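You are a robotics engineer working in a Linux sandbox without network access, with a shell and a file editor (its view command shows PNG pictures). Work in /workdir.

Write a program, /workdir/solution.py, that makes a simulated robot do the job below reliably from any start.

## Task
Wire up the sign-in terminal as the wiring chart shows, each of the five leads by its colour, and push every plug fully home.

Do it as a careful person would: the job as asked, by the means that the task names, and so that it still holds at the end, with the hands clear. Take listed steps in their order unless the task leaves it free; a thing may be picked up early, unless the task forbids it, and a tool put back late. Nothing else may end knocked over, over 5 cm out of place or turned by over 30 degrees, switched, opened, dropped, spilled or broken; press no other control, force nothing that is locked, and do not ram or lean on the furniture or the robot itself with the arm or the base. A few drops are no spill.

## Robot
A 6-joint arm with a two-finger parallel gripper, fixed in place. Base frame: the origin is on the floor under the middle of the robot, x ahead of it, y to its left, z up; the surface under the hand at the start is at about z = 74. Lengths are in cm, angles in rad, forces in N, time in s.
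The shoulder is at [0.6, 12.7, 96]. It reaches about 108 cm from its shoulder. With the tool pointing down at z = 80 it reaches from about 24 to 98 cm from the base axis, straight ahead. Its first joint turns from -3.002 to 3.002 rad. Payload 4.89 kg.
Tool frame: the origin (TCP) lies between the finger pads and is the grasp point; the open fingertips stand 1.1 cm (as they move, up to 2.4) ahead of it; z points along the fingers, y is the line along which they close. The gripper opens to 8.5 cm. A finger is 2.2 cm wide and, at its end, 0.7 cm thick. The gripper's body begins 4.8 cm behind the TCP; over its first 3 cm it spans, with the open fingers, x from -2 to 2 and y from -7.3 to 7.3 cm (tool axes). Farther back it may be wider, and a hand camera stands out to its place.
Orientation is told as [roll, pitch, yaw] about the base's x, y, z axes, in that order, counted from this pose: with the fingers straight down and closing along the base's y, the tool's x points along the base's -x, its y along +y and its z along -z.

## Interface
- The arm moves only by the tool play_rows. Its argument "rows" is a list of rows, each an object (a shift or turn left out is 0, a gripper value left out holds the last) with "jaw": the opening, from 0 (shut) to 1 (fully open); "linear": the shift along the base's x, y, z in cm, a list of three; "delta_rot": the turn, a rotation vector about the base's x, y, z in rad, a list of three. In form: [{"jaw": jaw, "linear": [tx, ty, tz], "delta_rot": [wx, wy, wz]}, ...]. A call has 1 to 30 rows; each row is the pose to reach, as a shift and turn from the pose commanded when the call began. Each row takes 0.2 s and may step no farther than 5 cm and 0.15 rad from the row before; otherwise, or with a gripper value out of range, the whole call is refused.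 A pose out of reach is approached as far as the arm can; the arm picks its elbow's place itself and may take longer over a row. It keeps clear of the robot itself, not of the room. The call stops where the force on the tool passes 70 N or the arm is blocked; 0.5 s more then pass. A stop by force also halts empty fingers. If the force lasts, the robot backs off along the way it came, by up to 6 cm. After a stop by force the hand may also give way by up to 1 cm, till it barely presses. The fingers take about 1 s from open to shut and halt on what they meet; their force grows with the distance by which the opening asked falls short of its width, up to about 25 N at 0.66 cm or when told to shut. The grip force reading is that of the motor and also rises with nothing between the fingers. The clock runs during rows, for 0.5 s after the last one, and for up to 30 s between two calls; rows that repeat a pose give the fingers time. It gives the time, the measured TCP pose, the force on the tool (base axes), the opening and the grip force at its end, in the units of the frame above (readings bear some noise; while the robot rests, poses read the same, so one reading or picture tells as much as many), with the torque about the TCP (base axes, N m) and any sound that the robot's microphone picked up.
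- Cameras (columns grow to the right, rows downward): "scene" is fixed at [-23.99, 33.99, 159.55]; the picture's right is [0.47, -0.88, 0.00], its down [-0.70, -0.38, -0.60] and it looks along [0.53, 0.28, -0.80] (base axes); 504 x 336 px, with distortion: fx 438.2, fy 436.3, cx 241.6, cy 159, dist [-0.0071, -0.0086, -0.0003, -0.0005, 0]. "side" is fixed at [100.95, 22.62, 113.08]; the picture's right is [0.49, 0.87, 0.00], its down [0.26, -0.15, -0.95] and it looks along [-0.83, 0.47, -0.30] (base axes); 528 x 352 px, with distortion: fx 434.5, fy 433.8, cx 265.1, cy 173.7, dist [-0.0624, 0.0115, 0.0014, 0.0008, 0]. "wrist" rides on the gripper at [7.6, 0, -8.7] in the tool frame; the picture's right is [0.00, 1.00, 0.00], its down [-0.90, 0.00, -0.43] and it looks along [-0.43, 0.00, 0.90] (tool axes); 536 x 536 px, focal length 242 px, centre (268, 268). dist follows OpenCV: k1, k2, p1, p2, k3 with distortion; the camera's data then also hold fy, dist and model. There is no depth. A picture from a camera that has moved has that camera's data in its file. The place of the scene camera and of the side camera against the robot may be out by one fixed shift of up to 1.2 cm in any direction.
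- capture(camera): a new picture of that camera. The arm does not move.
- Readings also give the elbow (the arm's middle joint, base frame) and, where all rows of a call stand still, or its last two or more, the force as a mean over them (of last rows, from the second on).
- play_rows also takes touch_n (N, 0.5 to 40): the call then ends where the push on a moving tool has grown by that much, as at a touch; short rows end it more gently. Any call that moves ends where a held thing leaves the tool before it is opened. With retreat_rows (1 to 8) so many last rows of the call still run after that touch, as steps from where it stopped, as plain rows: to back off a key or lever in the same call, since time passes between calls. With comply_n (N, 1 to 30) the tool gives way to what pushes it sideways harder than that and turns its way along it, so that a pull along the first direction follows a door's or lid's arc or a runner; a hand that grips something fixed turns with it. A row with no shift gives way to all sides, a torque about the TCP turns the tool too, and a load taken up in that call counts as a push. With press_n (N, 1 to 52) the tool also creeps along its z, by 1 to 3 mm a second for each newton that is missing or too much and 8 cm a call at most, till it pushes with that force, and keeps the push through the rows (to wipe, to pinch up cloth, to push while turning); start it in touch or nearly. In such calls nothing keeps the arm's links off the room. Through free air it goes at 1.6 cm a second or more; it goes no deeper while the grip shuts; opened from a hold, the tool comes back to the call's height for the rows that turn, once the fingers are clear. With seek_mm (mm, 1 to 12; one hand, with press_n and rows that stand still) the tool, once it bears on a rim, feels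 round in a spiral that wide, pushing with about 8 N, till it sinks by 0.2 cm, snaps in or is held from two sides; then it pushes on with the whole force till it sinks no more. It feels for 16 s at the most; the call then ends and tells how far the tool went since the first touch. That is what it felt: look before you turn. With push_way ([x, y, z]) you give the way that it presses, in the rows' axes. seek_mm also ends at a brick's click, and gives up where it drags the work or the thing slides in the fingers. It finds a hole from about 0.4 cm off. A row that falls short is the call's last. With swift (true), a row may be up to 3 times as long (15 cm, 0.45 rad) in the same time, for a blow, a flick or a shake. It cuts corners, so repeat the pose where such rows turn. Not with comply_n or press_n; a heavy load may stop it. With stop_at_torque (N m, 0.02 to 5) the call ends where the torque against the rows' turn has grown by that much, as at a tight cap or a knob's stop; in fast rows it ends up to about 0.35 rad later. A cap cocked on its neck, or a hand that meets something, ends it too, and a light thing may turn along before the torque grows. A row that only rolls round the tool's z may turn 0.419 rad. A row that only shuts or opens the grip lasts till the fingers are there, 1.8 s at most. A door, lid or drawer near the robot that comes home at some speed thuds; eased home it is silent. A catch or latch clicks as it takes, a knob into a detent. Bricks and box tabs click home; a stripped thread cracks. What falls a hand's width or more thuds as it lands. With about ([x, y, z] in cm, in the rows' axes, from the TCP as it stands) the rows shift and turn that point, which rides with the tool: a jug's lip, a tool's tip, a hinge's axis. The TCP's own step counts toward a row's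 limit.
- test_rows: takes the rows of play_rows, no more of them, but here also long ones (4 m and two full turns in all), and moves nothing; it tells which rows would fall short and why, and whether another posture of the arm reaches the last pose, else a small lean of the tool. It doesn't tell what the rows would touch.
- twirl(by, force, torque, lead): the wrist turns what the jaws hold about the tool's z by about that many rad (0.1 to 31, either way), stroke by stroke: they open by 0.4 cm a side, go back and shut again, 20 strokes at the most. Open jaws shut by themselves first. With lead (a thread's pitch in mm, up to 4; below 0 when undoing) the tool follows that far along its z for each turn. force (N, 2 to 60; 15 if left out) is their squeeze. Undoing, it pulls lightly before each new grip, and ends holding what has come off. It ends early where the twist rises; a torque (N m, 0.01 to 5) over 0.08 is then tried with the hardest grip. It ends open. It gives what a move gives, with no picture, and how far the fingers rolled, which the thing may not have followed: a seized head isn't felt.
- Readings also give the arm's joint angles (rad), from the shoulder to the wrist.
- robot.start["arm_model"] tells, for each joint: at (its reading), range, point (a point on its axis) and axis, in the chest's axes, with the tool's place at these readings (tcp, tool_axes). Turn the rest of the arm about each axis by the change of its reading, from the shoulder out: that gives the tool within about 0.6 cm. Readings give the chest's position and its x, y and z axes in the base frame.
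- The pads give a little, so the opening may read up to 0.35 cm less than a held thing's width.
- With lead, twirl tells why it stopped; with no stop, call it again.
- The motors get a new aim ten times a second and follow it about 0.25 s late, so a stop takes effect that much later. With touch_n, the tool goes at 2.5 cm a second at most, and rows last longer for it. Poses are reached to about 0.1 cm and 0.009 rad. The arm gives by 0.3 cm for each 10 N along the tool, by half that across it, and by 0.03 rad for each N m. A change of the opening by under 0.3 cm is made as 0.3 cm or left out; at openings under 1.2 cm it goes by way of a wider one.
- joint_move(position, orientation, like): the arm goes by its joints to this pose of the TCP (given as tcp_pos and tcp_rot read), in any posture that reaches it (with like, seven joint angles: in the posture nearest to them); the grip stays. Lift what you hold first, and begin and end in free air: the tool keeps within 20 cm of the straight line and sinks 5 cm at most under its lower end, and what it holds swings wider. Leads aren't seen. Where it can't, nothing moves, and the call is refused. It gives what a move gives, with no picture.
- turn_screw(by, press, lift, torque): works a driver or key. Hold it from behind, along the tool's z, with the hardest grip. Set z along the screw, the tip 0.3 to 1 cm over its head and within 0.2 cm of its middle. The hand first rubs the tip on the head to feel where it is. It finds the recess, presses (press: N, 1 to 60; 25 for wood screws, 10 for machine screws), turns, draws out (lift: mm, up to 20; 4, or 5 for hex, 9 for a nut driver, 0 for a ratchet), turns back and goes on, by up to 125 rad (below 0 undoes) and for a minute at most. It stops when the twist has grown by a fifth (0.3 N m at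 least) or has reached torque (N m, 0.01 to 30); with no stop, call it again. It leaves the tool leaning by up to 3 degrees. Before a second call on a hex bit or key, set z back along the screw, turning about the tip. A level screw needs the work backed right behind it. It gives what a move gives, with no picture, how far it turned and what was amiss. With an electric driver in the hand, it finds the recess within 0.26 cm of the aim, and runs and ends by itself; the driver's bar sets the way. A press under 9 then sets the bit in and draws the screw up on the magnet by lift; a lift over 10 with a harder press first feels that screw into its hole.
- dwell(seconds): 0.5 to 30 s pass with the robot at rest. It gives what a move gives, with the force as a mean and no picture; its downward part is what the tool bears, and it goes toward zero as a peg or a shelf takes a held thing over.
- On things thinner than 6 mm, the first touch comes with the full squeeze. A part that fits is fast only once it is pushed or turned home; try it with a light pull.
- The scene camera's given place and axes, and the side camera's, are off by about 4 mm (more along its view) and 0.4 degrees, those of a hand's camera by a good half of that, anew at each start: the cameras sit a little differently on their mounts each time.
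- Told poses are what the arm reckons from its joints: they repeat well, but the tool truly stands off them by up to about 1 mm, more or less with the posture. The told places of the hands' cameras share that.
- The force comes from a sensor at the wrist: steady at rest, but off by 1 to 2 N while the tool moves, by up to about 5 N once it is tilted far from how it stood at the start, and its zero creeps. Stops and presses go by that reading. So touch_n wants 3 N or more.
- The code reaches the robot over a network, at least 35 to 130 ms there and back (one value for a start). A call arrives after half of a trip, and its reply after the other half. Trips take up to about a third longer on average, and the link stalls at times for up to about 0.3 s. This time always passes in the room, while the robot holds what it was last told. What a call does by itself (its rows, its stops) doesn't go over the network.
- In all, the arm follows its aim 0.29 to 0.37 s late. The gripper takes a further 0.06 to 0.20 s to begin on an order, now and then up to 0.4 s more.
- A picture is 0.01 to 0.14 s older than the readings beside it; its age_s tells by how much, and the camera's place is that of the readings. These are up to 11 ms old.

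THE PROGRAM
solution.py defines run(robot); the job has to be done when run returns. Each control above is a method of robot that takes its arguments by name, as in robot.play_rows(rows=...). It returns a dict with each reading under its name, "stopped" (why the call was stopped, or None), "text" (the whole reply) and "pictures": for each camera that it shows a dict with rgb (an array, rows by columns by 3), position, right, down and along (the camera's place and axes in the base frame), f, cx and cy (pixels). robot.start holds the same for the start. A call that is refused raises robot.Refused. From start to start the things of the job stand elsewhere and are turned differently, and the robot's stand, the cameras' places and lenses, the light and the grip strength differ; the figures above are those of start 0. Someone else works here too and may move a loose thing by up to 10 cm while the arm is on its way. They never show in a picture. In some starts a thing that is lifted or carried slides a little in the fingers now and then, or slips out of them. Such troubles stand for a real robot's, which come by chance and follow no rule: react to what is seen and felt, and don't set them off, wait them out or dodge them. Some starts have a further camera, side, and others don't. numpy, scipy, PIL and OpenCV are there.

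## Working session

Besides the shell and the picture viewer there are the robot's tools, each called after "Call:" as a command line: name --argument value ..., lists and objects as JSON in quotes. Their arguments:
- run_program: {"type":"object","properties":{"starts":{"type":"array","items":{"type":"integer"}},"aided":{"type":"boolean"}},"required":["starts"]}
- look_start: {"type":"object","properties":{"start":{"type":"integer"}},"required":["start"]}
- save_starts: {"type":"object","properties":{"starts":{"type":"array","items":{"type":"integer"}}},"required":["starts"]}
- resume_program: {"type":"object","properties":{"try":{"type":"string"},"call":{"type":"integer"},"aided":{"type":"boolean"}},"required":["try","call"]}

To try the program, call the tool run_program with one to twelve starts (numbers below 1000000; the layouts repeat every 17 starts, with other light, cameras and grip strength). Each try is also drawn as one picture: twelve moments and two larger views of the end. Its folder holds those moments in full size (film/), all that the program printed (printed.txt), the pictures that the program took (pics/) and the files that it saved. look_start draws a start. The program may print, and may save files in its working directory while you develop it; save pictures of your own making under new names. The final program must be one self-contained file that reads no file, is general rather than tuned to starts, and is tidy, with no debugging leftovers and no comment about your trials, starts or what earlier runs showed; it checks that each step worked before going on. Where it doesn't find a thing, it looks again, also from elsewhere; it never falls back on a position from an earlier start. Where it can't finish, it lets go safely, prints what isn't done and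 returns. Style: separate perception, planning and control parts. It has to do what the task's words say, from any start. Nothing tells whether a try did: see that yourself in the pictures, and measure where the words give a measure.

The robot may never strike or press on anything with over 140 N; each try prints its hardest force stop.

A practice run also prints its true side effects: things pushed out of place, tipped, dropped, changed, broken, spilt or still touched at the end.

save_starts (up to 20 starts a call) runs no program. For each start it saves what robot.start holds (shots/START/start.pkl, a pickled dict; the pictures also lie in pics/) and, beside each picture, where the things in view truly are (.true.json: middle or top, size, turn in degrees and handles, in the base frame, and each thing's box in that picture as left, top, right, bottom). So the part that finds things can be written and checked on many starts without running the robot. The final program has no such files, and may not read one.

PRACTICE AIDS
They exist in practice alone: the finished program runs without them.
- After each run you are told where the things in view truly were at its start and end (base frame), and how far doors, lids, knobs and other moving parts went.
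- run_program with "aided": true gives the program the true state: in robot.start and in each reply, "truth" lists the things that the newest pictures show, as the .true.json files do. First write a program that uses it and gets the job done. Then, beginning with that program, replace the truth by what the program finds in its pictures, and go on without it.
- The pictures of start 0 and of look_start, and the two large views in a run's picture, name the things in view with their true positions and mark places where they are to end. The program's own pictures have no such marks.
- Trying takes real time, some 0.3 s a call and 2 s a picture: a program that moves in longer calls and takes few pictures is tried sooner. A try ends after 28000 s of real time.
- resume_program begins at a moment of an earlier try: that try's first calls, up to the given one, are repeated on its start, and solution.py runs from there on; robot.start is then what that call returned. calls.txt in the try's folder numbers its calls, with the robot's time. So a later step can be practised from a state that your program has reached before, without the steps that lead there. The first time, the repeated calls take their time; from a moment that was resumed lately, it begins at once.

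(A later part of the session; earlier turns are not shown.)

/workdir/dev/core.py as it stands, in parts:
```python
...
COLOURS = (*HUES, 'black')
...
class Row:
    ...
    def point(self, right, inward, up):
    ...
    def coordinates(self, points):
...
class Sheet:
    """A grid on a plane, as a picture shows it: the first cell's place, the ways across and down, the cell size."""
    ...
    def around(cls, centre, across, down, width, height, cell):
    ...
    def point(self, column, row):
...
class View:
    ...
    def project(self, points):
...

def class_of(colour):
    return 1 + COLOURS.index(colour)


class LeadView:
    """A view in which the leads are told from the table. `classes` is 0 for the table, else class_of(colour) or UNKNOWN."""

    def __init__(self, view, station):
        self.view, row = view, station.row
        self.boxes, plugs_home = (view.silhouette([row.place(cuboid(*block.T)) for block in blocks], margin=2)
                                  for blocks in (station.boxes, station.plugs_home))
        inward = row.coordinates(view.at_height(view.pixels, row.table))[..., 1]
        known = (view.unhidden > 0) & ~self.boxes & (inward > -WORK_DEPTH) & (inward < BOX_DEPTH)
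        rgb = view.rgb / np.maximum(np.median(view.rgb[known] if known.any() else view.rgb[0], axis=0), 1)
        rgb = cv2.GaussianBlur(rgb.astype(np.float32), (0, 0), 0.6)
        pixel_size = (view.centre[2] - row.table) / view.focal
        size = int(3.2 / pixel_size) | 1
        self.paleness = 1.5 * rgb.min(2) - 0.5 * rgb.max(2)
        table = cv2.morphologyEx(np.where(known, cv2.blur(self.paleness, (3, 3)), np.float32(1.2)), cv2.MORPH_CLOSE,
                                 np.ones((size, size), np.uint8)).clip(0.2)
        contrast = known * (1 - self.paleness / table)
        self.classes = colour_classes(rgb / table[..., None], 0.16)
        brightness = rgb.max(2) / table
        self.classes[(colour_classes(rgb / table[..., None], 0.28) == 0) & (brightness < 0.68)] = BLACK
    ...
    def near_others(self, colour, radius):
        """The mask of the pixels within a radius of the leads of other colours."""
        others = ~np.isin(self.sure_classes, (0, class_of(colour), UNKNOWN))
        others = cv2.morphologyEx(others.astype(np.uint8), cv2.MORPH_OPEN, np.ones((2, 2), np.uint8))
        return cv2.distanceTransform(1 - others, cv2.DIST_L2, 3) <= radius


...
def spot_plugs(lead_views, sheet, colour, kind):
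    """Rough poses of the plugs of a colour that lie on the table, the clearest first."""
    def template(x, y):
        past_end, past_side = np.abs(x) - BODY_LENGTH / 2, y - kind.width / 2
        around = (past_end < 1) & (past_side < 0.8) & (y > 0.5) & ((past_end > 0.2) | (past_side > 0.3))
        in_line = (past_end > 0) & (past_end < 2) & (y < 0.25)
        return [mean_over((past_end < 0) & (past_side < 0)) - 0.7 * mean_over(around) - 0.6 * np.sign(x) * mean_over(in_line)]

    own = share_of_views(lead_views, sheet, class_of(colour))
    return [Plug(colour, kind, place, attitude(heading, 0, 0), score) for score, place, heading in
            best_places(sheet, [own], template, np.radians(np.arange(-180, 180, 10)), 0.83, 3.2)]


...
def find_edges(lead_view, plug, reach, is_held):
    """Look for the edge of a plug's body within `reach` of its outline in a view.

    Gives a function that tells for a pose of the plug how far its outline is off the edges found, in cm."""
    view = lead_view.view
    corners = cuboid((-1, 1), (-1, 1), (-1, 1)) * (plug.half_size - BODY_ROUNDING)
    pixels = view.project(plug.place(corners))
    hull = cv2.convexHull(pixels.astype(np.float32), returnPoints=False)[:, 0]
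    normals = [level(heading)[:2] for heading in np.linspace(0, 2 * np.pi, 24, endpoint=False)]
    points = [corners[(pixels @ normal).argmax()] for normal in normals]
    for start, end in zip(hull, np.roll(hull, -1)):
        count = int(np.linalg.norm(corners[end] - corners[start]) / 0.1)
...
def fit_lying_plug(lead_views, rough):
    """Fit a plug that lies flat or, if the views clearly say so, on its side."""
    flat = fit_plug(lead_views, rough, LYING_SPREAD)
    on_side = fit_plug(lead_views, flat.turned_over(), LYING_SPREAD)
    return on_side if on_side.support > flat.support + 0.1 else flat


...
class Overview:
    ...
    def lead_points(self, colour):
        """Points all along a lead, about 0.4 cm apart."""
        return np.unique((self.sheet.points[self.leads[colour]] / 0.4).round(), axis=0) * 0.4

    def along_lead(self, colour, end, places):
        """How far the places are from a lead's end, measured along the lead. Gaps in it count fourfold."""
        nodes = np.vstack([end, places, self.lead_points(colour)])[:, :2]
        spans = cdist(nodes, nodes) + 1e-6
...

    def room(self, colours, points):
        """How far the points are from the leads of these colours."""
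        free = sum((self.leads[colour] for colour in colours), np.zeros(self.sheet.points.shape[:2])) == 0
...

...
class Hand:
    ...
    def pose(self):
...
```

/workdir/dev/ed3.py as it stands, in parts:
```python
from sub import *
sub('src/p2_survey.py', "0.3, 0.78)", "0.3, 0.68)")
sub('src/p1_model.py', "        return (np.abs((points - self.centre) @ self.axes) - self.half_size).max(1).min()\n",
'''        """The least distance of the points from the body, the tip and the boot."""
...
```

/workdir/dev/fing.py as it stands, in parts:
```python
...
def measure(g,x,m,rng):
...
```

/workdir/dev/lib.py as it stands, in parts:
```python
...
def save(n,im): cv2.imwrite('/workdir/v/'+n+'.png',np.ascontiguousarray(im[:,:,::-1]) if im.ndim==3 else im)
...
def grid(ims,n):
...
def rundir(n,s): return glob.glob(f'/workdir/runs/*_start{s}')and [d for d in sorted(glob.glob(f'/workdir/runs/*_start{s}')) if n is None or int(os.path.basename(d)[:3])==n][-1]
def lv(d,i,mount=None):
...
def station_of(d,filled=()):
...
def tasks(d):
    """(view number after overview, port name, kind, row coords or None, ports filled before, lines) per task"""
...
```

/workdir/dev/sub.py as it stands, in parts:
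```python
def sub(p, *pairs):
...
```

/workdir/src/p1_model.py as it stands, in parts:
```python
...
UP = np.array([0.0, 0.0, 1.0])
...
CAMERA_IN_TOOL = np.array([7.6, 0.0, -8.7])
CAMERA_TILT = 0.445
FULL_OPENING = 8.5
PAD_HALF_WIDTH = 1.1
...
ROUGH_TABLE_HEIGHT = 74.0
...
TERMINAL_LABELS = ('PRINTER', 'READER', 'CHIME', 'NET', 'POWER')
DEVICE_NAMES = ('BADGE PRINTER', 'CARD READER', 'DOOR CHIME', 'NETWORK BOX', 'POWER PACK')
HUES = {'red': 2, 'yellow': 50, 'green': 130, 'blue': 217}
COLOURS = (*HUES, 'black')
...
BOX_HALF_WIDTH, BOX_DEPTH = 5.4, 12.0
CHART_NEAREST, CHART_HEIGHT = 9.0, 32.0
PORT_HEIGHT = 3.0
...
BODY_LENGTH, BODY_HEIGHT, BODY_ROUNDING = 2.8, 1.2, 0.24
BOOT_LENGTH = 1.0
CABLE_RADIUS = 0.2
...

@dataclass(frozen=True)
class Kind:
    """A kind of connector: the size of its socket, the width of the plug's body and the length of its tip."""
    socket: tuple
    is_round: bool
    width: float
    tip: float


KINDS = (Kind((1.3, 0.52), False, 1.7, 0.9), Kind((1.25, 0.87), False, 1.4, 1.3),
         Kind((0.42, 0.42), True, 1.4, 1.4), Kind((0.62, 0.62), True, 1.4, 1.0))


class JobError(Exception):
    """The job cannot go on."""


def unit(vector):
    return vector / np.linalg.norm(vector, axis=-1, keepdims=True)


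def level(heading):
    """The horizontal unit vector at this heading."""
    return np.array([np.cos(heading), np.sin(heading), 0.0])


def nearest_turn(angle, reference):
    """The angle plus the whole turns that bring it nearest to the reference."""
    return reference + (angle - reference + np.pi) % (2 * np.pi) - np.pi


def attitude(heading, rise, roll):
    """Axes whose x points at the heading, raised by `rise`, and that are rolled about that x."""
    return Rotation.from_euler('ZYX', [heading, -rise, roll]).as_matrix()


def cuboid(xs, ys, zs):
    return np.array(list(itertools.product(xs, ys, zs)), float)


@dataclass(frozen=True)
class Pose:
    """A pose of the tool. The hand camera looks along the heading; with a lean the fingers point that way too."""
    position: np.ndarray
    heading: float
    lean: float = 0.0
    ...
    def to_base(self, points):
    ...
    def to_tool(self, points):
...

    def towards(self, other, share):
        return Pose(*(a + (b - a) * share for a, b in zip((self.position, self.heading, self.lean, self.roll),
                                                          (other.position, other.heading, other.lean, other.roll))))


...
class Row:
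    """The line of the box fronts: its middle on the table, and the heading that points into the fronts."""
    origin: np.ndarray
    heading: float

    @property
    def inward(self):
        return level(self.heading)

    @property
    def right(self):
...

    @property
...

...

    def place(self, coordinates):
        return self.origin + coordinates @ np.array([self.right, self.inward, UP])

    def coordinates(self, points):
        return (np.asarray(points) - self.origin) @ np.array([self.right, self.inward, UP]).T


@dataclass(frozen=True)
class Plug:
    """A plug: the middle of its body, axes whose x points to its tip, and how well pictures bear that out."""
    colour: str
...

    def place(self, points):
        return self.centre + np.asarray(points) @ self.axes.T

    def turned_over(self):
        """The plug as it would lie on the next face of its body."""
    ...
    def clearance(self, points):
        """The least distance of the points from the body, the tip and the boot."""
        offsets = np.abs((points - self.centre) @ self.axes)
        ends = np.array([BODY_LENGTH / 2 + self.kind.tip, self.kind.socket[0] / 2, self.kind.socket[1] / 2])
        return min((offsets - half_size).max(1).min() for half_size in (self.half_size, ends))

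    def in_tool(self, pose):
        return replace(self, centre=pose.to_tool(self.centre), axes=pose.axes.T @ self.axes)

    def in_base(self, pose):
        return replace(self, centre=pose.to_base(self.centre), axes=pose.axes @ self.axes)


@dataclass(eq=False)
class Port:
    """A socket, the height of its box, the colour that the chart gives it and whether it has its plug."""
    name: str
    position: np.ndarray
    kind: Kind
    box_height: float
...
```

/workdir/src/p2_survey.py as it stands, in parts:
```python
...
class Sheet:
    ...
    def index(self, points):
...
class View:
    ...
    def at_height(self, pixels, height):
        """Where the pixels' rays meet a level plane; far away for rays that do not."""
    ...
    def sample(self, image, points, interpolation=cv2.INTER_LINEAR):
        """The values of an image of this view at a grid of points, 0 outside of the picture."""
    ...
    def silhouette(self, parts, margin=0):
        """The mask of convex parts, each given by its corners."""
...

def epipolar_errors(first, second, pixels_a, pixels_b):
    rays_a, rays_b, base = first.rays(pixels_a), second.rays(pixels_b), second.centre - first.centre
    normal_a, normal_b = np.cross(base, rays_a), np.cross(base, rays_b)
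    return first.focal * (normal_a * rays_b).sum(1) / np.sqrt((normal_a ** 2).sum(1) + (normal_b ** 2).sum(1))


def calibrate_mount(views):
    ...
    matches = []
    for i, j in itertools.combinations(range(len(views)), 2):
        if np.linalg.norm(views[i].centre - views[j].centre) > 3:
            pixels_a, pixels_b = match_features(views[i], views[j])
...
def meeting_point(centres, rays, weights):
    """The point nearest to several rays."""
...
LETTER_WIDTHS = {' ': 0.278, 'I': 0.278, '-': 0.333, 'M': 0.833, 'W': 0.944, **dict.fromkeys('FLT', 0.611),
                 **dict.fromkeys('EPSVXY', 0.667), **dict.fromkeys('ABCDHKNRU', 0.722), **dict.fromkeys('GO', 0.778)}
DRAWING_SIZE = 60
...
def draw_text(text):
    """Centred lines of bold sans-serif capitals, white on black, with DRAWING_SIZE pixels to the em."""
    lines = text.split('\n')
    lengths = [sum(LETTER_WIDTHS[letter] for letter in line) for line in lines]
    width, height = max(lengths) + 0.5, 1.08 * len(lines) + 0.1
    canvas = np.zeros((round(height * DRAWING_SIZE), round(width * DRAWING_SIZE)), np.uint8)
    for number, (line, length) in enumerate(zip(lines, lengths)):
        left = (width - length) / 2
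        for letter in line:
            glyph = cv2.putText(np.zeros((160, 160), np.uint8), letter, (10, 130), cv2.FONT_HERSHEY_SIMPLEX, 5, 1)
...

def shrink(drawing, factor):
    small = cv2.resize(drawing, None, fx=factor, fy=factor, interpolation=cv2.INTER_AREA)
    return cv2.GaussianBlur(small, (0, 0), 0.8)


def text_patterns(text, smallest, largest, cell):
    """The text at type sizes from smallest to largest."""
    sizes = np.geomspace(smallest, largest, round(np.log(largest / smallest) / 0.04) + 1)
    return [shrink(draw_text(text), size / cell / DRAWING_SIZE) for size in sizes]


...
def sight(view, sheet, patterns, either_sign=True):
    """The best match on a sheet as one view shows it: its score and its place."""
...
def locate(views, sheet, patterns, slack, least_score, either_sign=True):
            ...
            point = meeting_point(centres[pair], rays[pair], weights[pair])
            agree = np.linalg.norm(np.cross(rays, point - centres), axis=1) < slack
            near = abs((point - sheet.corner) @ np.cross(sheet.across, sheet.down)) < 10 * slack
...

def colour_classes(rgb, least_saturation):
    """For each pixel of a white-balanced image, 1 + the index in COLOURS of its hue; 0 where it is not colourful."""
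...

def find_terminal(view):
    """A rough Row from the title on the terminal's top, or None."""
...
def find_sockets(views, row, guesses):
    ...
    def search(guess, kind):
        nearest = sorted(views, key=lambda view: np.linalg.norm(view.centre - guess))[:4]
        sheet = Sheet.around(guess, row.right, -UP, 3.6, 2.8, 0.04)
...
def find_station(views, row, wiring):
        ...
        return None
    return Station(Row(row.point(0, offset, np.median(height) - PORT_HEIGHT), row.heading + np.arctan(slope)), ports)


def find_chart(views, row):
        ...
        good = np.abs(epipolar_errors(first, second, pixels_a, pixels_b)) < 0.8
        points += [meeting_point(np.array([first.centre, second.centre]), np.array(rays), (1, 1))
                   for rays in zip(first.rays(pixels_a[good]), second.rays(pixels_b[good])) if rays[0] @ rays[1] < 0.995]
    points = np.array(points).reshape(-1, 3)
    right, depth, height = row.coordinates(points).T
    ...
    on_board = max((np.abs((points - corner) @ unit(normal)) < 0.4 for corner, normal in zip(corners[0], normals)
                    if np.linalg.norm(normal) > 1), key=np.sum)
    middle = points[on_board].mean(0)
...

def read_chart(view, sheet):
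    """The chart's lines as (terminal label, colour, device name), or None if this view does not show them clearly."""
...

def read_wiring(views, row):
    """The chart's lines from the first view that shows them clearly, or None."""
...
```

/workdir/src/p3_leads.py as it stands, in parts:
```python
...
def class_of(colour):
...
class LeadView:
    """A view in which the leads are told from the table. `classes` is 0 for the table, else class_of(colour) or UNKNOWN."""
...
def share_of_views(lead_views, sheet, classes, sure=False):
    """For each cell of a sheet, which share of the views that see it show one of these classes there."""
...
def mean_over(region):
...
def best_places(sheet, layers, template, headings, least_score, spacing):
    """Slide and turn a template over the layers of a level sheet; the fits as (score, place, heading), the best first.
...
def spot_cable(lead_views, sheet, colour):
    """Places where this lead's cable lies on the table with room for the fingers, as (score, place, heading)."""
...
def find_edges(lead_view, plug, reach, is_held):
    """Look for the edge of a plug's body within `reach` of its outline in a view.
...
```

```bash
cd /workdir; cp -r src src_022; cd dev; cat sub.py; python - <<'E'
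from sub import *
between('src/p3_leads.py','def spot_cable(','def find_edges(','''def spot_cable(lead_views, sheet, colour):
    """Places on a sheet where this lead's cable runs alone, with room for the fingers, as (score, place, heading)."""
    def template(x, y):
        line, between, beside = (mean_over((np.abs(x) < 1.4) & band) for band in (y < 0.16, y < 0.65,
                                                                                  (y > 0.65) & (y < 1.75)))
        return [line, -2 * between, -1.5 * beside, -4 * beside]

    leads = [class_of(lead) for lead in COLOURS]
    layers = [share_of_views(lead_views, sheet, class_of(colour)) ** 2,
              share_of_views(lead_views, sheet, [lead for lead in leads if lead != class_of(colour)], sure=True),
              *(share_of_views(lead_views, sheet, leads, sure) for sure in (False, True))]
    return best_places(sheet, layers, template, np.radians(np.arange(0, 180, 10)), 0.3, 1.2)


''')
E
cat > t21.py <<'E'
from lib import *
cases=[(22,31,112,'red'),(22,31,127,'red'),(22,25,107,'yellow'),(22,25,117,'yellow'),(22,24,65,'red'),(22,32,95,'black')]
ims=[]
for n,s,v,c in cases:
    d=rundir(n,s); t=[t for t in tasks(d) if t[0]==v][0]; st=station_of(d,t[4]); row=st.row
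    lvs=[LeadView(lv(d,i),st) for i in (v,v+1,v+2)]
    cc=row.coordinates(lvs[0].view.centre)+[7,10,0]
    out=[];t0=time.time()
    for h in (0.2,1.0,1.8,2.6):
        sh=Sheet.around(row.point(cc[0],cc[1],h),row.right,-row.inward,20,16,0.08)
        out+=spot_cable(lvs,sh,c)
    print(s,v,'%.1fs'%(time.time()-t0),[(round(float(a),2),round(float(p[2]-row.table),1)) for a,p,h in out])
    im=cv2.resize(lvs[2].view.rgb,None,fx=2,fy=2)
    for a,p,h in out:
        q=(lvs[2].view.project(p)*2).astype(int); col=[(255,0,255),(0,255,255),(255,128,0),(255,255,255)][int(round((p[2]-row.table-0.2)/0.8))]
        cv2.circle(im,tuple(map(int,q)),int(a*9),col,1)
    ims.append(im[60:560,270:800])
save('o',grid(ims,3))
E
python t21.py
```

```text
def sub(p, *pairs):
    p='/workdir/'+p; s=open(p).read()
    for a,b in zip(pairs[::2],pairs[1::2]):
        assert s.count(a)==1,(p,a,s.count(a))
        s=s.replace(a,b)
    open(p,'w').write(s)
def between(p, a, b, new):
    p='/workdir/'+p; s=open(p).read()
    assert s.count(a)==1,(a,s.count(a)); i=s.index(a); j=s.index(b,i+1) if b else len(s)
    open(p,'w').write(s[:i]+new+s[j:])
31 112 0.9s [(0.84, 1.0), (0.76, 1.0), (0.75, 1.0), (0.59, 1.0), (0.55, 1.0), (0.51, 1.0), (0.45, 1.0), (0.45, 1.0), (0.9, 1.8), (0.87, 1.8), (0.72, 1.8), (0.6, 1.8), (0.58, 1.8), (0.54, 1.8), (0.46, 1.8), (0.4, 1.8)]
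31 127 0.9s [(0.39, 0.2), (0.87, 1.0), (0.49, 1.0), (0.38, 1.0), (0.49, 1.8)]
25 107 0.9s []
25 117 1.0s [(0.93, 0.2), (0.57, 0.2), (0.42, 0.2), (0.4, 0.2), (0.6, 1.0), (0.38, 1.0)]
24 65 0.9s []
32 95 1.0s [(0.85, 0.2), (0.69, 0.2), (0.9, 1.0), (0.81, 1.0), (0.66, 1.0), (0.63, 1.0), (0.54, 1.0), (0.5, 1.0), (0.41, 1.0), (0.91, 1.8), (0.78, 1.8), (0.72, 1.8), (0.62, 1.8), (0.58, 1.8), (0.49, 1.8), (0.36, 2.6), (0.35, 2.6)]
```

View /workdir/v/o.png

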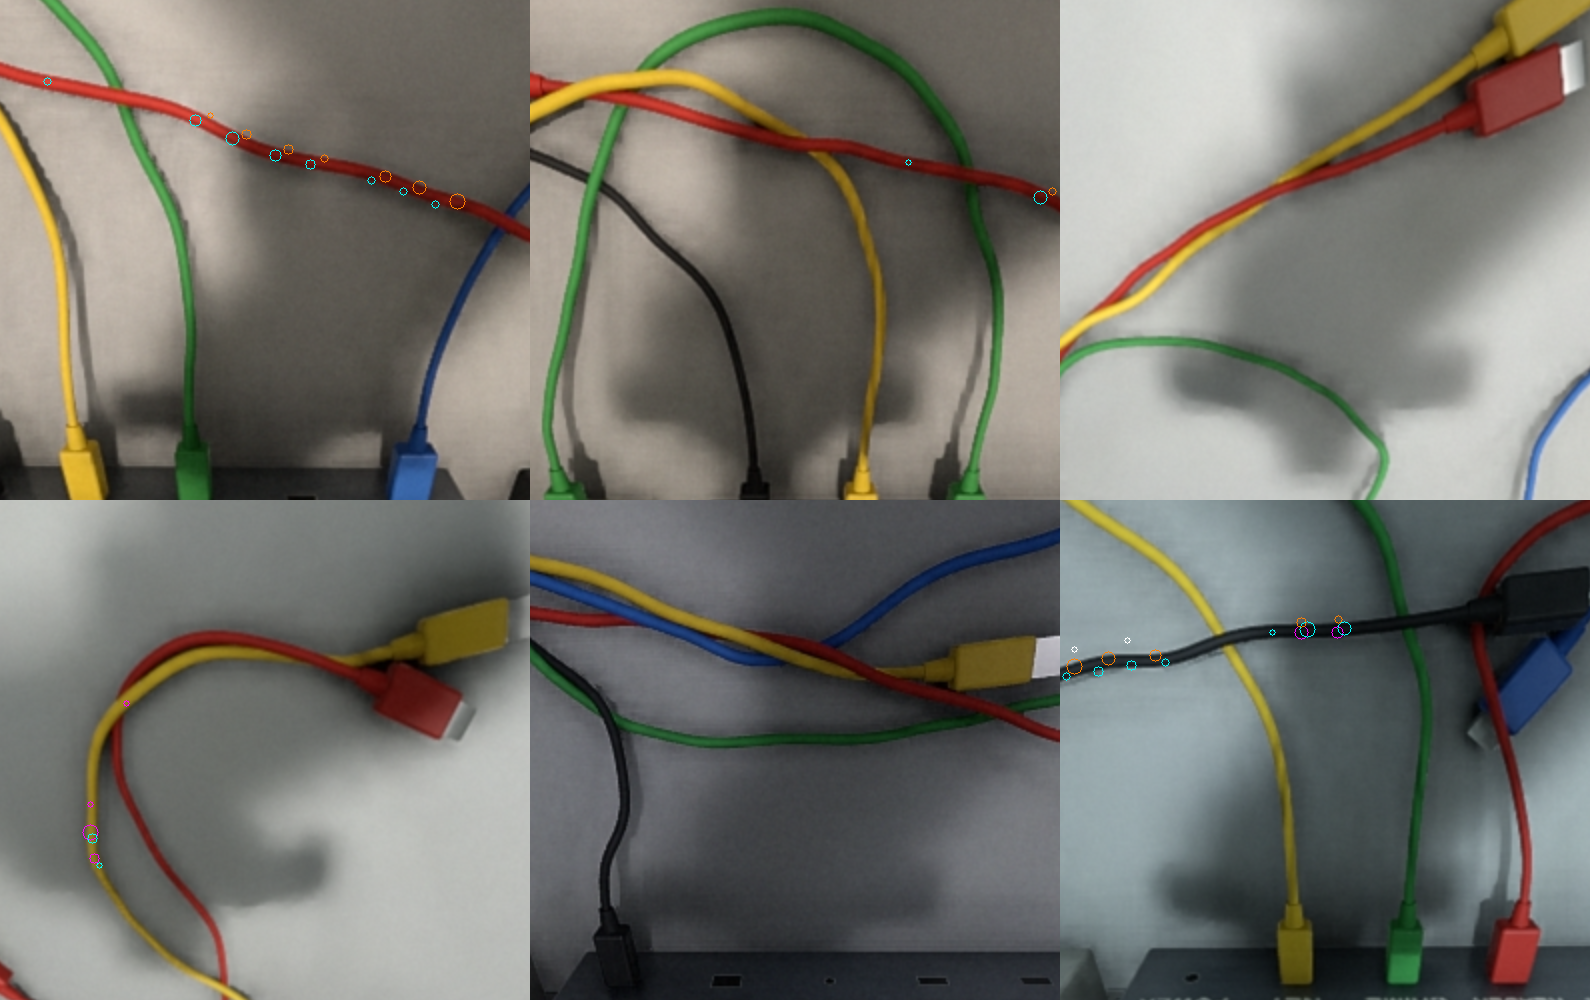

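```bash
cd /workdir; cp src_022/p3_leads.py src/p3_leads.py
cat > src/p0_head.py <<'E'
"""Wire up the sign-in terminal as its wiring chart shows.

The hand camera is calibrated on the scene, the chart and the labels are read and the ports are measured. Then, plug
by plug: look over the table, pick a plug that lies free (or draw one free by its cable), check how it sits in the
fingers and push it home. At the end every port is inspected.

The parts of this file: models, perception, planning, control, and the job that joins them.
Lengths are in cm, angles in rad and forces in N, in the base frame unless another is named.
"""
import itertools
from dataclasses import dataclass, replace
from enum import Enum
from functools import cached_property, lru_cache

import cv2
import numpy as np
from scipy.ndimage import map_coordinates
from scipy.optimize import least_squares, linear_sum_assignment
from scipy.sparse.csgraph import dijkstra
from scipy.spatial.distance import cdist
from scipy.spatial.transform import Rotation

E
cd dev; python - <<'E'
from sub import *
sub('src/p1_model.py',
'CAMERA_TILT = 0.445\n','',
'''def cuboid(xs, ys, zs):
    return np.array(list(itertools.product(xs, ys, zs)), float)
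''','''def cuboid(xs, ys, zs):
    """All points that have one of these coordinates on each axis."""
    return np.array(list(itertools.product(xs, ys, zs)), float)


def block_clearance(blocks, points):
    """The least distance of points from upright blocks, each given by its lowest and its highest corner."""
    return min(np.maximum(low - points, points - high).max(1).min() for low, high in blocks)
''',
'''def unit(vector):
    return vector / np.linalg.norm(vector, axis=-1, keepdims=True)
''','''def length(vector):
    return np.linalg.norm(vector, axis=-1)


def unit(vector):
    return vector / length(vector)[..., None]
''',
'''    def towards(self, other, share):
''','''    def towards(self, other, share):
        """The pose at this share of the way to another."""
''',
'''    """The line of the box fronts: its middle on the table, and the heading that points into the fronts."""
''','''    """The line of the box fronts: its middle on the table, and the heading that points into the fronts.

    Row coordinates count from there to the right, inward and up."""
''',
'''    def place(self, coordinates):
        return self.origin + coordinates @ np.array([self.right, self.inward, UP])

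    def coordinates(self, points):
        return (np.asarray(points) - self.origin) @ np.array([self.right, self.inward, UP]).T
''','''    def place(self, coordinates):
        return self.origin + coordinates @ np.array([self.right, self.inward, UP])

    def coordinates(self, points):
        return (np.asarray(points) - self.origin) @ np.array([self.right, self.inward, UP]).T

    def distance(self, points):
        """How far the points are in front of the boxes."""
        return (self.origin - points) @ self.inward
''',
'''    def place(self, points):
        return self.centre + np.asarray(points) @ self.axes.T
''','''    def place(self, points):
        """Where points are that are given in the plug's own axes."""
        return self.centre + np.asarray(points) @ self.axes.T
''',
'''        offsets = np.abs((points - self.centre) @ self.axes)
        ends = np.array([BODY_LENGTH / 2 + self.kind.tip, self.kind.socket[0] / 2, self.kind.socket[1] / 2])
        return min((offsets - half_size).max(1).min() for half_size in (self.half_size, ends))
''','''        ends = np.array([BODY_LENGTH + 2 * self.kind.tip, *self.kind.socket]) / 2
        return block_clearance([(-self.half_size, self.half_size), (-ends, ends)], (points - self.centre) @ self.axes)
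''',
'''        return replace(self, centre=pose.to_base(self.centre), axes=pose.axes @ self.axes)
''','''        return replace(self, centre=pose.to_base(self.centre), axes=pose.axes @ self.axes)

    def held_at(self, pose):
        """The plug in the tool frame, as pads that shut at this pose centre it and square it up."""
        sideways = np.array([0.0, 1.0, 0.0])
        forward = unit(self.axes[:, 0] @ pose.axes * (1 - sideways))
        return replace(self, centre=pose.to_tool(self.centre) * (1 - sideways),
                       axes=np.array([forward, sideways, np.cross(forward, sideways)]).T)
''',
'''    def in_tool(self, pose):
        return replace(self, centre=pose.to_tool(self.centre), axes=pose.axes.T @ self.axes)

    def in_base(self, pose):
''','''    def in_base(self, pose):
        """A plug that is given in the tool frame, with the tool at this pose."""
''',
'''    @property
    def tip(self):
        return self.place([BODY_LENGTH / 2 + self.kind.tip, 0, 0])

''','',
)
between('src/p1_model.py','@dataclass(frozen=True)\nclass Station:',None,'''@dataclass(frozen=True)
class Station:
    """The row of boxes, with their ports from left to right."""
    row: Row
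    ports: list

    def seated(self, port):
        """The port's plug as it stands when it is fully home."""
        return Plug(port.colour, port.kind, port.position - BODY_LENGTH / 2 * self.row.inward,
                    attitude(self.row.heading, 0, 0))

    def open_ports(self, colour=None):
        """The ports that still want a plug, or one of this colour."""
        return [port for port in self.ports if not port.filled and colour in (None, port.colour)]

    def filled_ports(self, colour=None):
        return [port for port in self.ports if port.filled and colour in (None, port.colour)]

    @property
    def wired(self):
        """The colours of the leads that are in at both ends."""
        return [colour for colour in COLOURS if not self.open_ports(colour)]

    @cached_property
    def boxes(self):
        """Blocks in row coordinates that enclose the boxes."""
        rights = self.row.coordinates([port.position for port in self.ports])[:, 0]
        return [np.array([(right - BOX_HALF_WIDTH, 0, 0), (right + BOX_HALF_WIDTH, BOX_DEPTH, port.box_height)])
                for port, right in zip(self.ports, rights)]

    @property
    def plugs_home(self):
        """Blocks in row coordinates that enclose the plugs in the ports."""
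        return [self.row.coordinates(port.position)
                + np.array([(-port.kind.width / 2, -BODY_LENGTH - BOOT_LENGTH, -BODY_HEIGHT / 2),
                            (port.kind.width / 2, 0, BODY_HEIGHT / 2)]) for port in self.filled_ports()]

    def clearance(self, points):
        """The least distance of the points from those blocks and from the room that the chart may take."""
        chart = np.array([(-100, CHART_NEAREST, 0), (100, 100, CHART_HEIGHT)])
        return block_clearance([*self.boxes, *self.plugs_home, chart], self.row.coordinates(points))

''')
sub('src/p2_survey.py',
'''    lengths = [sum(LETTER_WIDTHS[letter] for letter in line) for line in lines]
    width, height = max(lengths) + 0.5, 1.08 * len(lines) + 0.1
''','''    spans = [sum(LETTER_WIDTHS[letter] for letter in line) for line in lines]
    width, height = max(spans) + 0.5, 1.08 * len(lines) + 0.1
''',
'''    for number, (line, length) in enumerate(zip(lines, lengths)):
        left = (width - length) / 2
''','''    for number, (line, span) in enumerate(zip(lines, spans)):
        left = (width - span) / 2
''',
'''def shrink(drawing, factor):
    small = cv2.resize(drawing, None, fx=factor, fy=factor, interpolation=cv2.INTER_AREA)
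    return cv2.GaussianBlur(small, (0, 0), 0.8)


''','',
'''    return [shrink(draw_text(text), size / cell / DRAWING_SIZE) for size in sizes]
''','''    return [cv2.GaussianBlur(cv2.resize(draw_text(text), None, fx=scale, fy=scale, interpolation=cv2.INTER_AREA),
                             (0, 0), 0.8) for scale in sizes / cell / DRAWING_SIZE]
''',
'''def epipolar_errors(first, second, pixels_a, pixels_b):
''','''def epipolar_errors(first, second, pixels_a, pixels_b):
    """By how many pixels the rays through matched pixels miss each other."""
''',
'''        if np.linalg.norm(views[i].centre - views[j].centre) > 3:''','''        if length(views[i].centre - views[j].centre) > 3:''',
'''np.linalg.norm(np.cross(rays, point - centres), axis=1) < slack''','''length(np.cross(rays, point - centres)) < slack''',
'''key=lambda view: np.linalg.norm(view.centre - guess))''','''key=lambda view: length(view.centre - guess))''',
'''    return Station(Row(row.point(0, offset, np.median(height) - PORT_HEIGHT), row.heading + np.arctan(slope)), ports)
''','''    row = Row(row.point(0, offset, np.median(height) - PORT_HEIGHT), row.heading + np.arctan(slope))
    return Station(row, [ports[index] for index in right.argsort()])
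''',
'''        points += [meeting_point(np.array([first.centre, second.centre]), np.array(rays), (1, 1))
                   for rays in zip(first.rays(pixels_a[good]), second.rays(pixels_b[good])) if rays[0] @ rays[1] < 0.995]
''','''        pairs = np.stack([first.rays(pixels_a[good]), second.rays(pixels_b[good])], 1)
        points += [meeting_point(np.array([first.centre, second.centre]), rays, (1, 1))
                   for rays in pairs if rays[0] @ rays[1] < 0.995]
''',
'''                    if np.linalg.norm(normal) > 1), key=np.sum)''','''                    if length(normal) > 1), key=np.sum)''',
)
between('src/p2_survey.py','def read_chart(view, sheet):','def read_wiring(','''def find_bars(view, sheet):
    """The chart's bar of each of the COLOURS as its left end and its right end, or None unless all are found."""
    rgb = view.sample(view.rgb, sheet.points).astype(np.float32)
    seen = view.sample(view.unhidden, sheet.points, cv2.INTER_NEAREST)
    rows, columns = sheet.shape
    rgb /= np.maximum(np.median(rgb[rows // 3:-rows // 3, columns // 3:-columns // 3], axis=(0, 1)), 1)
    classes = colour_classes(rgb, 0.24)
    paper = cv2.morphologyEx(rgb.max(2), cv2.MORPH_CLOSE, np.ones((round(1.5 / sheet.cell), 1), np.uint8))
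    classes[(classes == 0) & (rgb.max(2) < 0.6 * paper)] = class_of('black')
    bars = []
    for colour in COLOURS:
        long_runs = cv2.morphologyEx((classes == class_of(colour)) * seen, cv2.MORPH_OPEN,
                                     np.ones((1, round(5 / sheet.cell)), np.uint8))
        _, _, boxes, middles = cv2.connectedComponentsWithStats(long_runs)
        if len(boxes) < 2:
            return None
        largest = 1 + boxes[1:, cv2.CC_STAT_AREA].argmax()
        left, _, width, _, _ = boxes[largest]
        bars.append([sheet.point(column, middles[largest, 1]) for column in (left, left + width)])
    return np.array(bars)


def read_chart(view, sheet):
    """The chart's lines as (terminal label, colour, device name), or None if this view does not show them clearly."""
    def read_column(words, bar_ends, side, width):
        boxes = [Sheet.around(end + side * width / 2 * sheet.across, sheet.across, sheet.down, width + 2, 4.2,
                              sheet.cell) for end in bar_ends]
        scores = np.array([[sight(view, box, text_patterns(word, 1.4, 2.6, sheet.cell))[0] for word in words]
                           for box in boxes])
        rows, chosen = linear_sum_assignment(-scores)
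        return [words[index] for index in chosen] if scores[rows, chosen].min() > 0.55 else None

    bars = find_bars(view, sheet)
    if bars is None:
        return None
    labels, devices = read_column(TERMINAL_LABELS, bars[:, 0], -1, 11), read_column(DEVICE_NAMES, bars[:, 1], 1, 15)
    return list(zip(labels, COLOURS, devices)) if labels and devices else None


''')
between('src/p2_survey.py','def colour_classes(','def find_terminal(','''def class_of(colour):
    return 1 + COLOURS.index(colour)


def colour_classes(rgb, least_saturation):
    """For each pixel of a white-balanced image, the class_of its hue; 0 where it is not colourful."""
    hue, saturation, value = cv2.split(cv2.cvtColor(rgb.astype(np.float32), cv2.COLOR_RGB2HSV))
    classes = np.zeros(hue.shape, np.uint8)
    colourful = (saturation > least_saturation) & (saturation * value > 0.07)
    for colour, (middle, play) in HUES.items():
        classes[colourful & (np.abs((hue - middle + 180) % 360 - 180) < play)] = class_of(colour)
    return classes


def colourful_spot(view):
    """Roughly where a fixed camera sees the leads on the table, or None."""
    classes = colour_classes(view.rgb / np.median(view.rgb, axis=(0, 1)), 0.4)
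    patches = [view.pixels[classes == class_of(colour)] for colour in HUES]
    spots = [np.median(view.at_height(patch, ROUGH_TABLE_HEIGHT), axis=0) for patch in patches if len(patch) > 20]
    return np.median(spots, axis=0) if spots else None


''')
sub('src/p1_model.py',"HUES = {'red': 2, 'yellow': 50, 'green': 130, 'blue': 217}","HUES = {'red': (2, 24), 'yellow': (50, 24), 'green': (130, 36), 'blue': (217, 36)}  # middle and play, in degrees")
E
cd ..; printf '\n' >> src/p2_survey.py
cat > src/p3_leads.py <<'E'

# ======================================================================================================================
# Perception: leads and plugs
# ======================================================================================================================

BLACK, UNKNOWN = class_of('black'), len(COLOURS) + 1
WORK_WIDTH, WORK_DEPTH = 116.0, 46.0

# How far a plug may be off a guess, along and about its own axes.
LYING_SPREAD = np.array([1.0, 1.0, 0.3, 0.15, 0.15, 0.5])
HELD_SPREAD = np.array([0.4, 0.1, 0.25, 0.03, 0.12, 0.03])
SEATED_SPREAD = np.array([0.5, 0.1, 0.1, 0.05, 0.05, 0.05])


class LeadView:
    """A view with the leads told from the table. A pixel's class is 0 for the table, class_of(colour) or UNKNOWN.

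    The sure classes leave out the black that may be a shadow."""

    def __init__(self, view, station):
        self.view, row = view, station.row
        self.boxes, plugs_home = (view.silhouette([row.place(cuboid(*block.T)) for block in blocks], margin=2)
                                  for blocks in (station.boxes, station.plugs_home))
        distance = row.distance(view.at_height(view.pixels, row.table))
        known = (view.unhidden > 0) & ~self.boxes & (distance < WORK_DEPTH) & (distance > -BOX_DEPTH)
        rgb = view.rgb / np.maximum(np.median(view.rgb[known] if known.any() else view.rgb[0], axis=0), 1)
        rgb = cv2.GaussianBlur(rgb.astype(np.float32), (0, 0), 0.6)
        pixel_size = (view.centre[2] - row.table) / view.focal
        size = int(3.2 / pixel_size) | 1

        self.paleness = 1.5 * rgb.min(2) - 0.5 * rgb.max(2)
        table = cv2.morphologyEx(np.where(known, cv2.blur(self.paleness, (3, 3)), np.float32(1.2)), cv2.MORPH_CLOSE,
                                 np.ones((size, size), np.uint8)).clip(0.2)
        contrast = known * (1 - self.paleness / table)
        brightness = rgb.max(2) / table

        self.classes = colour_classes(rgb / table[..., None], 0.16)
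        self.classes[(colour_classes(rgb / table[..., None], 0.28) == 0) & (brightness < 0.68)] = BLACK
        self.classes[contrast < np.maximum(0.22, 0.48 * cv2.dilate(contrast, np.ones((5, 5), np.uint8)))] = 0
        self.classes[~known | plugs_home] = UNKNOWN

        colourless = (self.classes == 0) | (self.classes >= BLACK)
        from_colour = cv2.distanceTransform(colourless.astype(np.uint8), cv2.DIST_L2, 3) * pixel_size
        too_dark_for_shadow = brightness < np.interp(from_colour, (0.1, 0.3, 1.0), (0.2, 0.4, 0.56))
        self.sure_classes = self.classes * ((self.classes != BLACK) | too_dark_for_shadow)

    def classes_at(self, points, sure=False):
        """The classes at a grid of points; UNKNOWN outside of the picture."""
        classes = self.sure_classes if sure else self.classes
        return UNKNOWN - self.view.sample(UNKNOWN - classes, points, cv2.INTER_NEAREST)

    def near_others(self, colour, radius):
        """The mask of the pixels within a radius of the leads of other colours."""
        others = ~np.isin(self.sure_classes, (0, class_of(colour), UNKNOWN))
        others = cv2.morphologyEx(others.astype(np.uint8), cv2.MORPH_OPEN, np.ones((2, 2), np.uint8))
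        return cv2.distanceTransform(1 - others, cv2.DIST_L2, 3) <= radius


def share_of_views(lead_views, sheet, colours, sure=False):
    """For each cell of a sheet, which share of the views that see it show one of these colours there."""
    seen = np.array([lead_view.classes_at(sheet.points, sure) for lead_view in lead_views])
    showing = np.isin(seen, [class_of(colour) for colour in colours])
    return (showing.sum(0) / np.maximum((seen != UNKNOWN).sum(0), 1)).astype(np.float32)


def level_sheet(row, centre, height, width, depth, cell):
    """A level sheet around a place, at a height over the table."""
    return Sheet.around(row.point(*row.coordinates(centre)[:2], height), row.right, -row.inward, width, depth, cell)


def mean_over(region):
    """The kernel that takes the mean over a mask."""
    return region / region.sum()


def best_places(sheet, layers, template, headings, least_score, spacing):
    """Slide and turn a template over the layers of a level sheet. Gives (score, place, heading), the best first.

    template(x, y) gives a kernel for each layer, from the distances along the heading and away from that line."""
    steps = np.arange(-round(3.5 / sheet.cell), round(3.5 / sheet.cell) + 1)
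    offsets = sheet.point(*np.meshgrid(steps, steps)) - sheet.corner
    scores = []
    for heading in headings:
        kernels = template(offsets @ level(heading), np.abs(offsets @ level(heading + np.pi / 2)))
        scores.append(sum(cv2.filter2D(layer, -1, kernel.astype(np.float32), borderType=cv2.BORDER_CONSTANT)
                          for layer, kernel in zip(layers, kernels)))
    best, turn = np.max(scores, axis=0), np.argmax(scores, axis=0)
    places = []
    while best.max() > least_score:
        row, column = np.unravel_index(best.argmax(), best.shape)
        places.append((best[row, column], sheet.point(column, row), headings[turn[row, column]]))
        cv2.circle(best, (int(column), int(row)), round(spacing / sheet.cell), 0, -1)
    return places


def spot_plugs(lead_views, sheet, colour, kind):
    """Rough poses of the plugs of a colour that lie on the table, the clearest first."""
    def template(x, y):
        past_end, past_side = np.abs(x) - BODY_LENGTH / 2, y - kind.width / 2
        body = (past_end < 0) & (past_side < 0)
        around = (past_end < 1) & (past_side < 0.8) & (y > 0.5) & ((past_end > 0.2) | (past_side > 0.3))
        in_line = (past_end > 0) & (past_end < 2) & (y < 0.25)
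        return [mean_over(body) - 0.7 * mean_over(around) - 0.6 * np.sign(x) * mean_over(in_line)]

    places = best_places(sheet, [share_of_views(lead_views, sheet, [colour])], template,
                         np.radians(np.arange(-180, 180, 10)), 0.83, 3.2)
    return [Plug(colour, kind, place, attitude(heading, 0, 0), score) for score, place, heading in places]


def spot_cable(lead_views, sheet, colour):
    """Places on a sheet where this lead's cable has room for the fingers beside it, as (score, place, heading)."""
    def template(x, y):
        beside = mean_over((np.abs(x) < 1.4) & (y > 0.65) & (y < 1.75))
        return [mean_over((np.abs(x) < 1.4) & (y < 0.16)), -1.5 * beside, -4 * beside]

    layers = [share_of_views(lead_views, sheet, [colour]) ** 2,
              *(share_of_views(lead_views, sheet, COLOURS, sure) for sure in (False, True))]
    return best_places(sheet, layers, template, np.radians(np.arange(0, 180, 10)), 0.3, 1.2)


def body_outline(view, plug):
    """Points in the plug's axes that, but for the rounding, make its body's outline; and its normals in the picture."""
    corners = cuboid((-1, 1), (-1, 1), (-1, 1)) * (plug.half_size - BODY_ROUNDING)
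    pixels = view.project(plug.place(corners))
    hull = cv2.convexHull(pixels.astype(np.float32), returnPoints=False)[:, 0]
    normals = [level(heading)[:2] for heading in np.linspace(0, 2 * np.pi, 24, endpoint=False)]
    points = [corners[(pixels @ normal).argmax()] for normal in normals]
    for start, end in zip(hull, np.roll(hull, -1)):
        count = int(length(corners[end] - corners[start]) / 0.1)
        normal = unit((pixels[end] - pixels[start])[::-1] * [1, -1])
        points += list(np.linspace(corners[start], corners[end], count + 2)[1:-1])
        normals += [normal * np.sign(normal @ (pixels[start] - pixels.mean(0)))] * count
    return np.array(points), np.array(normals)


def find_edges(lead_view, plug, reach, is_held):
    """Look for the edge of a plug's body within `reach` of its outline in a view.

    Gives a function that tells for a pose of the plug how far its outline is off the edges found, in cm."""
    view, (tip, boot) = lead_view.view, plug.ends
    points, normals = body_outline(view, plug)
    pixel_size = (plug.centre - view.centre) @ view.axes[:, 2] / view.focal
    outline = view.project(plug.place(points)) + normals * BODY_ROUNDING / pixel_size

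    steps = np.arange(-reach / pixel_size - 0.75, reach / pixel_size + 0.76, 0.25)
    across = outline[:, None] + normals[:, None] * steps[:, None]
    profiles = map_coordinates(lead_view.paleness, across.T[::-1], order=1).T
    rises = profiles[:, 6:] - profiles[:, :-6]
    edges = outline + normals * steps[3:-3][(rises * (1 - 0.4 * (steps[3:-3] / steps[-1]) ** 2)).argmax(1), None]

    hidden = view.silhouette([*view.gripper, boot], margin=1)
    if not is_held:
        hidden |= lead_view.boxes | view.silhouette([tip], margin=1)
        hidden |= lead_view.near_others(plug.colour, 0.2 / pixel_size)
    visible = map_coordinates(hidden.astype(np.uint8), outline.T[::-1], order=0, cval=1) == 0
    points, normals, edges, clear = points[visible], normals[visible], edges[visible], rises.max(1)[visible] > 0.04

    def errors(moved):
        beyond = ((view.project(moved.place(points)) - edges) * normals).sum(1) * pixel_size + BODY_ROUNDING
        return np.where(clear, beyond, 1)

    return errors


def fit_plug(lead_views, guess, spread, reaches=(0.5, 0.3, 0.2, 0.15), is_held=False):
    """Fit a plug to the edges in the views. Its support is the share of its outline that lies on an edge."""
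    def moved(change):
        turn = Rotation.from_rotvec(change[3:]).as_matrix()
        return replace(guess, centre=guess.place(change[:3]), axes=guess.axes @ turn)

    def errors(change):
        return np.concatenate([measure(moved(change)) for measure in measures])

    def residuals(change):
        relative = errors(change) / (reach / 3)
        return np.concatenate([0.6 * np.sign(relative) * np.sqrt(np.log1p(relative ** 2)), change / spread])

    best = np.zeros(6)
    for reach in reaches:
        measures = [find_edges(lead_view, moved(best), reach, is_held) for lead_view in lead_views]
        best = least_squares(residuals, best, x_scale=spread, max_nfev=15).x
    close = np.abs(errors(best)) < 0.09
    return replace(moved(best), support=close.sum() / max(len(close), 12))


def fit_lying_plug(lead_views, rough):
    """Fit a plug that lies flat or, if the views clearly say so, on its side."""
    flat = fit_plug(lead_views, rough, LYING_SPREAD)
    on_side = fit_plug(lead_views, flat.turned_over(), LYING_SPREAD)
    return on_side if on_side.support > flat.support + 0.1 else flat


def fit_seated_plug(lead_views, seated):
    """Fit the plug in a port. A round one may stand either way up."""
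    guesses = [seated, replace(seated, on_side=True)] if seated.kind.is_round else [seated]
    return max((fit_plug(lead_views, guess, SEATED_SPREAD) for guess in guesses), key=lambda plug: plug.support)


def surroundings(lead_views, plug):
    """Whether another lead lies across a plug or its neck, and whether a cable lies where the fingers come down."""
    def steepness(lead_view):
        is_hidden = lead_view.classes_at(plug.centre[None, None])[0, 0] == UNKNOWN
        return unit(lead_view.view.centre - plug.centre)[2] - is_hidden

    above = max(lead_views, key=steepness)
    end, side, high = plug.half_size
    x, y = np.meshgrid(np.arange(-5, 4, 0.05), np.arange(-2.5, 2.5, 0.05))
    layers = [plug.place(np.dstack([x, y, np.full_like(x, z)])) for z in (high, CABLE_RADIUS, CABLE_RADIUS - high)]
    top, neck, foot = (above.classes_at(points, sure=True) for points in layers)
    body = above.view.silhouette([plug.body, *plug.ends], margin=3).astype(np.uint8)
    around = above.view.sample(body, layers[-1], cv2.INTER_NEAREST) == 0
    on_plug = (x > -end) & np.where(x < end, np.abs(y) < side - 0.15, (np.abs(y) < 0.2) & (x < end + 0.8))
    on_neck = (x > -end - 2.5) & (x < -end) & (np.abs(y) < 0.15)
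    under_fingers = around & (x > -1.7) & (x < 1.0) & (np.abs(y) < side + 1.3)
    covered = any((((top == other) & on_plug).sum() > 40 or ((neck == other) & on_neck).sum() > 30)
                  and ((foot == other) & around).sum() > 120
                  for other in map(class_of, other_colours(plug.colour)))
    return covered, ((foot > 0) & (foot < UNKNOWN) & under_fingers).sum() > 60


class Overview:
    """What lies on the table: the loose plugs, the course of the leads and the room between them."""

    def __init__(self, lead_views, station):
        def table_sheet(nearest, height):
            middle = station.row.point(0, -(nearest + WORK_DEPTH) / 2, 0)
            return level_sheet(station.row, middle, height, WORK_WIDTH, WORK_DEPTH - nearest, 0.15)

        self.lead_views, self.sheet = lead_views, table_sheet(2.5, CABLE_RADIUS)
        self.leads = {colour: share_of_views(lead_views, self.sheet, [colour], sure=True) > 0.3 for colour in COLOURS}
        self.plugs, plug_sheet = [], table_sheet(-4, BODY_HEIGHT / 2)
        for colour in COLOURS:
            if ports := station.open_ports(colour):
                guesses = spot_plugs(lead_views, plug_sheet, colour, ports[0].kind)[:len(ports)]
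                self.plugs += [fit_plug(lead_views, guess, LYING_SPREAD / 2) for guess in guesses]
        self.is_complete = len(self.plugs) == len(station.open_ports())

    def plugs_of(self, colour):
        return [plug for plug in self.plugs if plug.colour == colour]

    def plugs_but(self, plug):
        return [other for other in self.plugs if other is not plug]

    def lead_points(self, colour):
        """Points all along a lead, about 0.4 cm apart."""
        return np.unique((self.sheet.points[self.leads[colour]] / 0.4).round(), axis=0) * 0.4

    def along_lead(self, colour, end, places):
        """How far the places are from a lead's end, measured along the lead. Gaps in it count fourfold."""
        nodes = np.vstack([end, places, self.lead_points(colour)])[:, :2]
        spans = cdist(nodes, nodes) + 1e-6
        return dijkstra(np.maximum(spans, 4 * spans - 3), indices=0)[1:len(places) + 1]

    def room(self, colours, points):
        """How far the points are from the leads of these colours."""
        free = sum((self.leads[colour] for colour in colours), np.zeros(self.sheet.shape)) == 0
        distance = cv2.distanceTransform(free.astype(np.uint8), cv2.DIST_L2, 3) * self.sheet.cell
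        return map_coordinates(np.minimum(distance, WORK_WIDTH), np.moveaxis(self.sheet.index(points), -1, 0)[::-1],
                               order=1, mode='nearest')

E
cd dev; python - <<'E'
from sub import *
sub('src/p1_model.py','''def length(vector):''','''def other_colours(colour):
    return [other for other in COLOURS if other != colour]


def length(vector):''')
E
```

```text
(no output)
```

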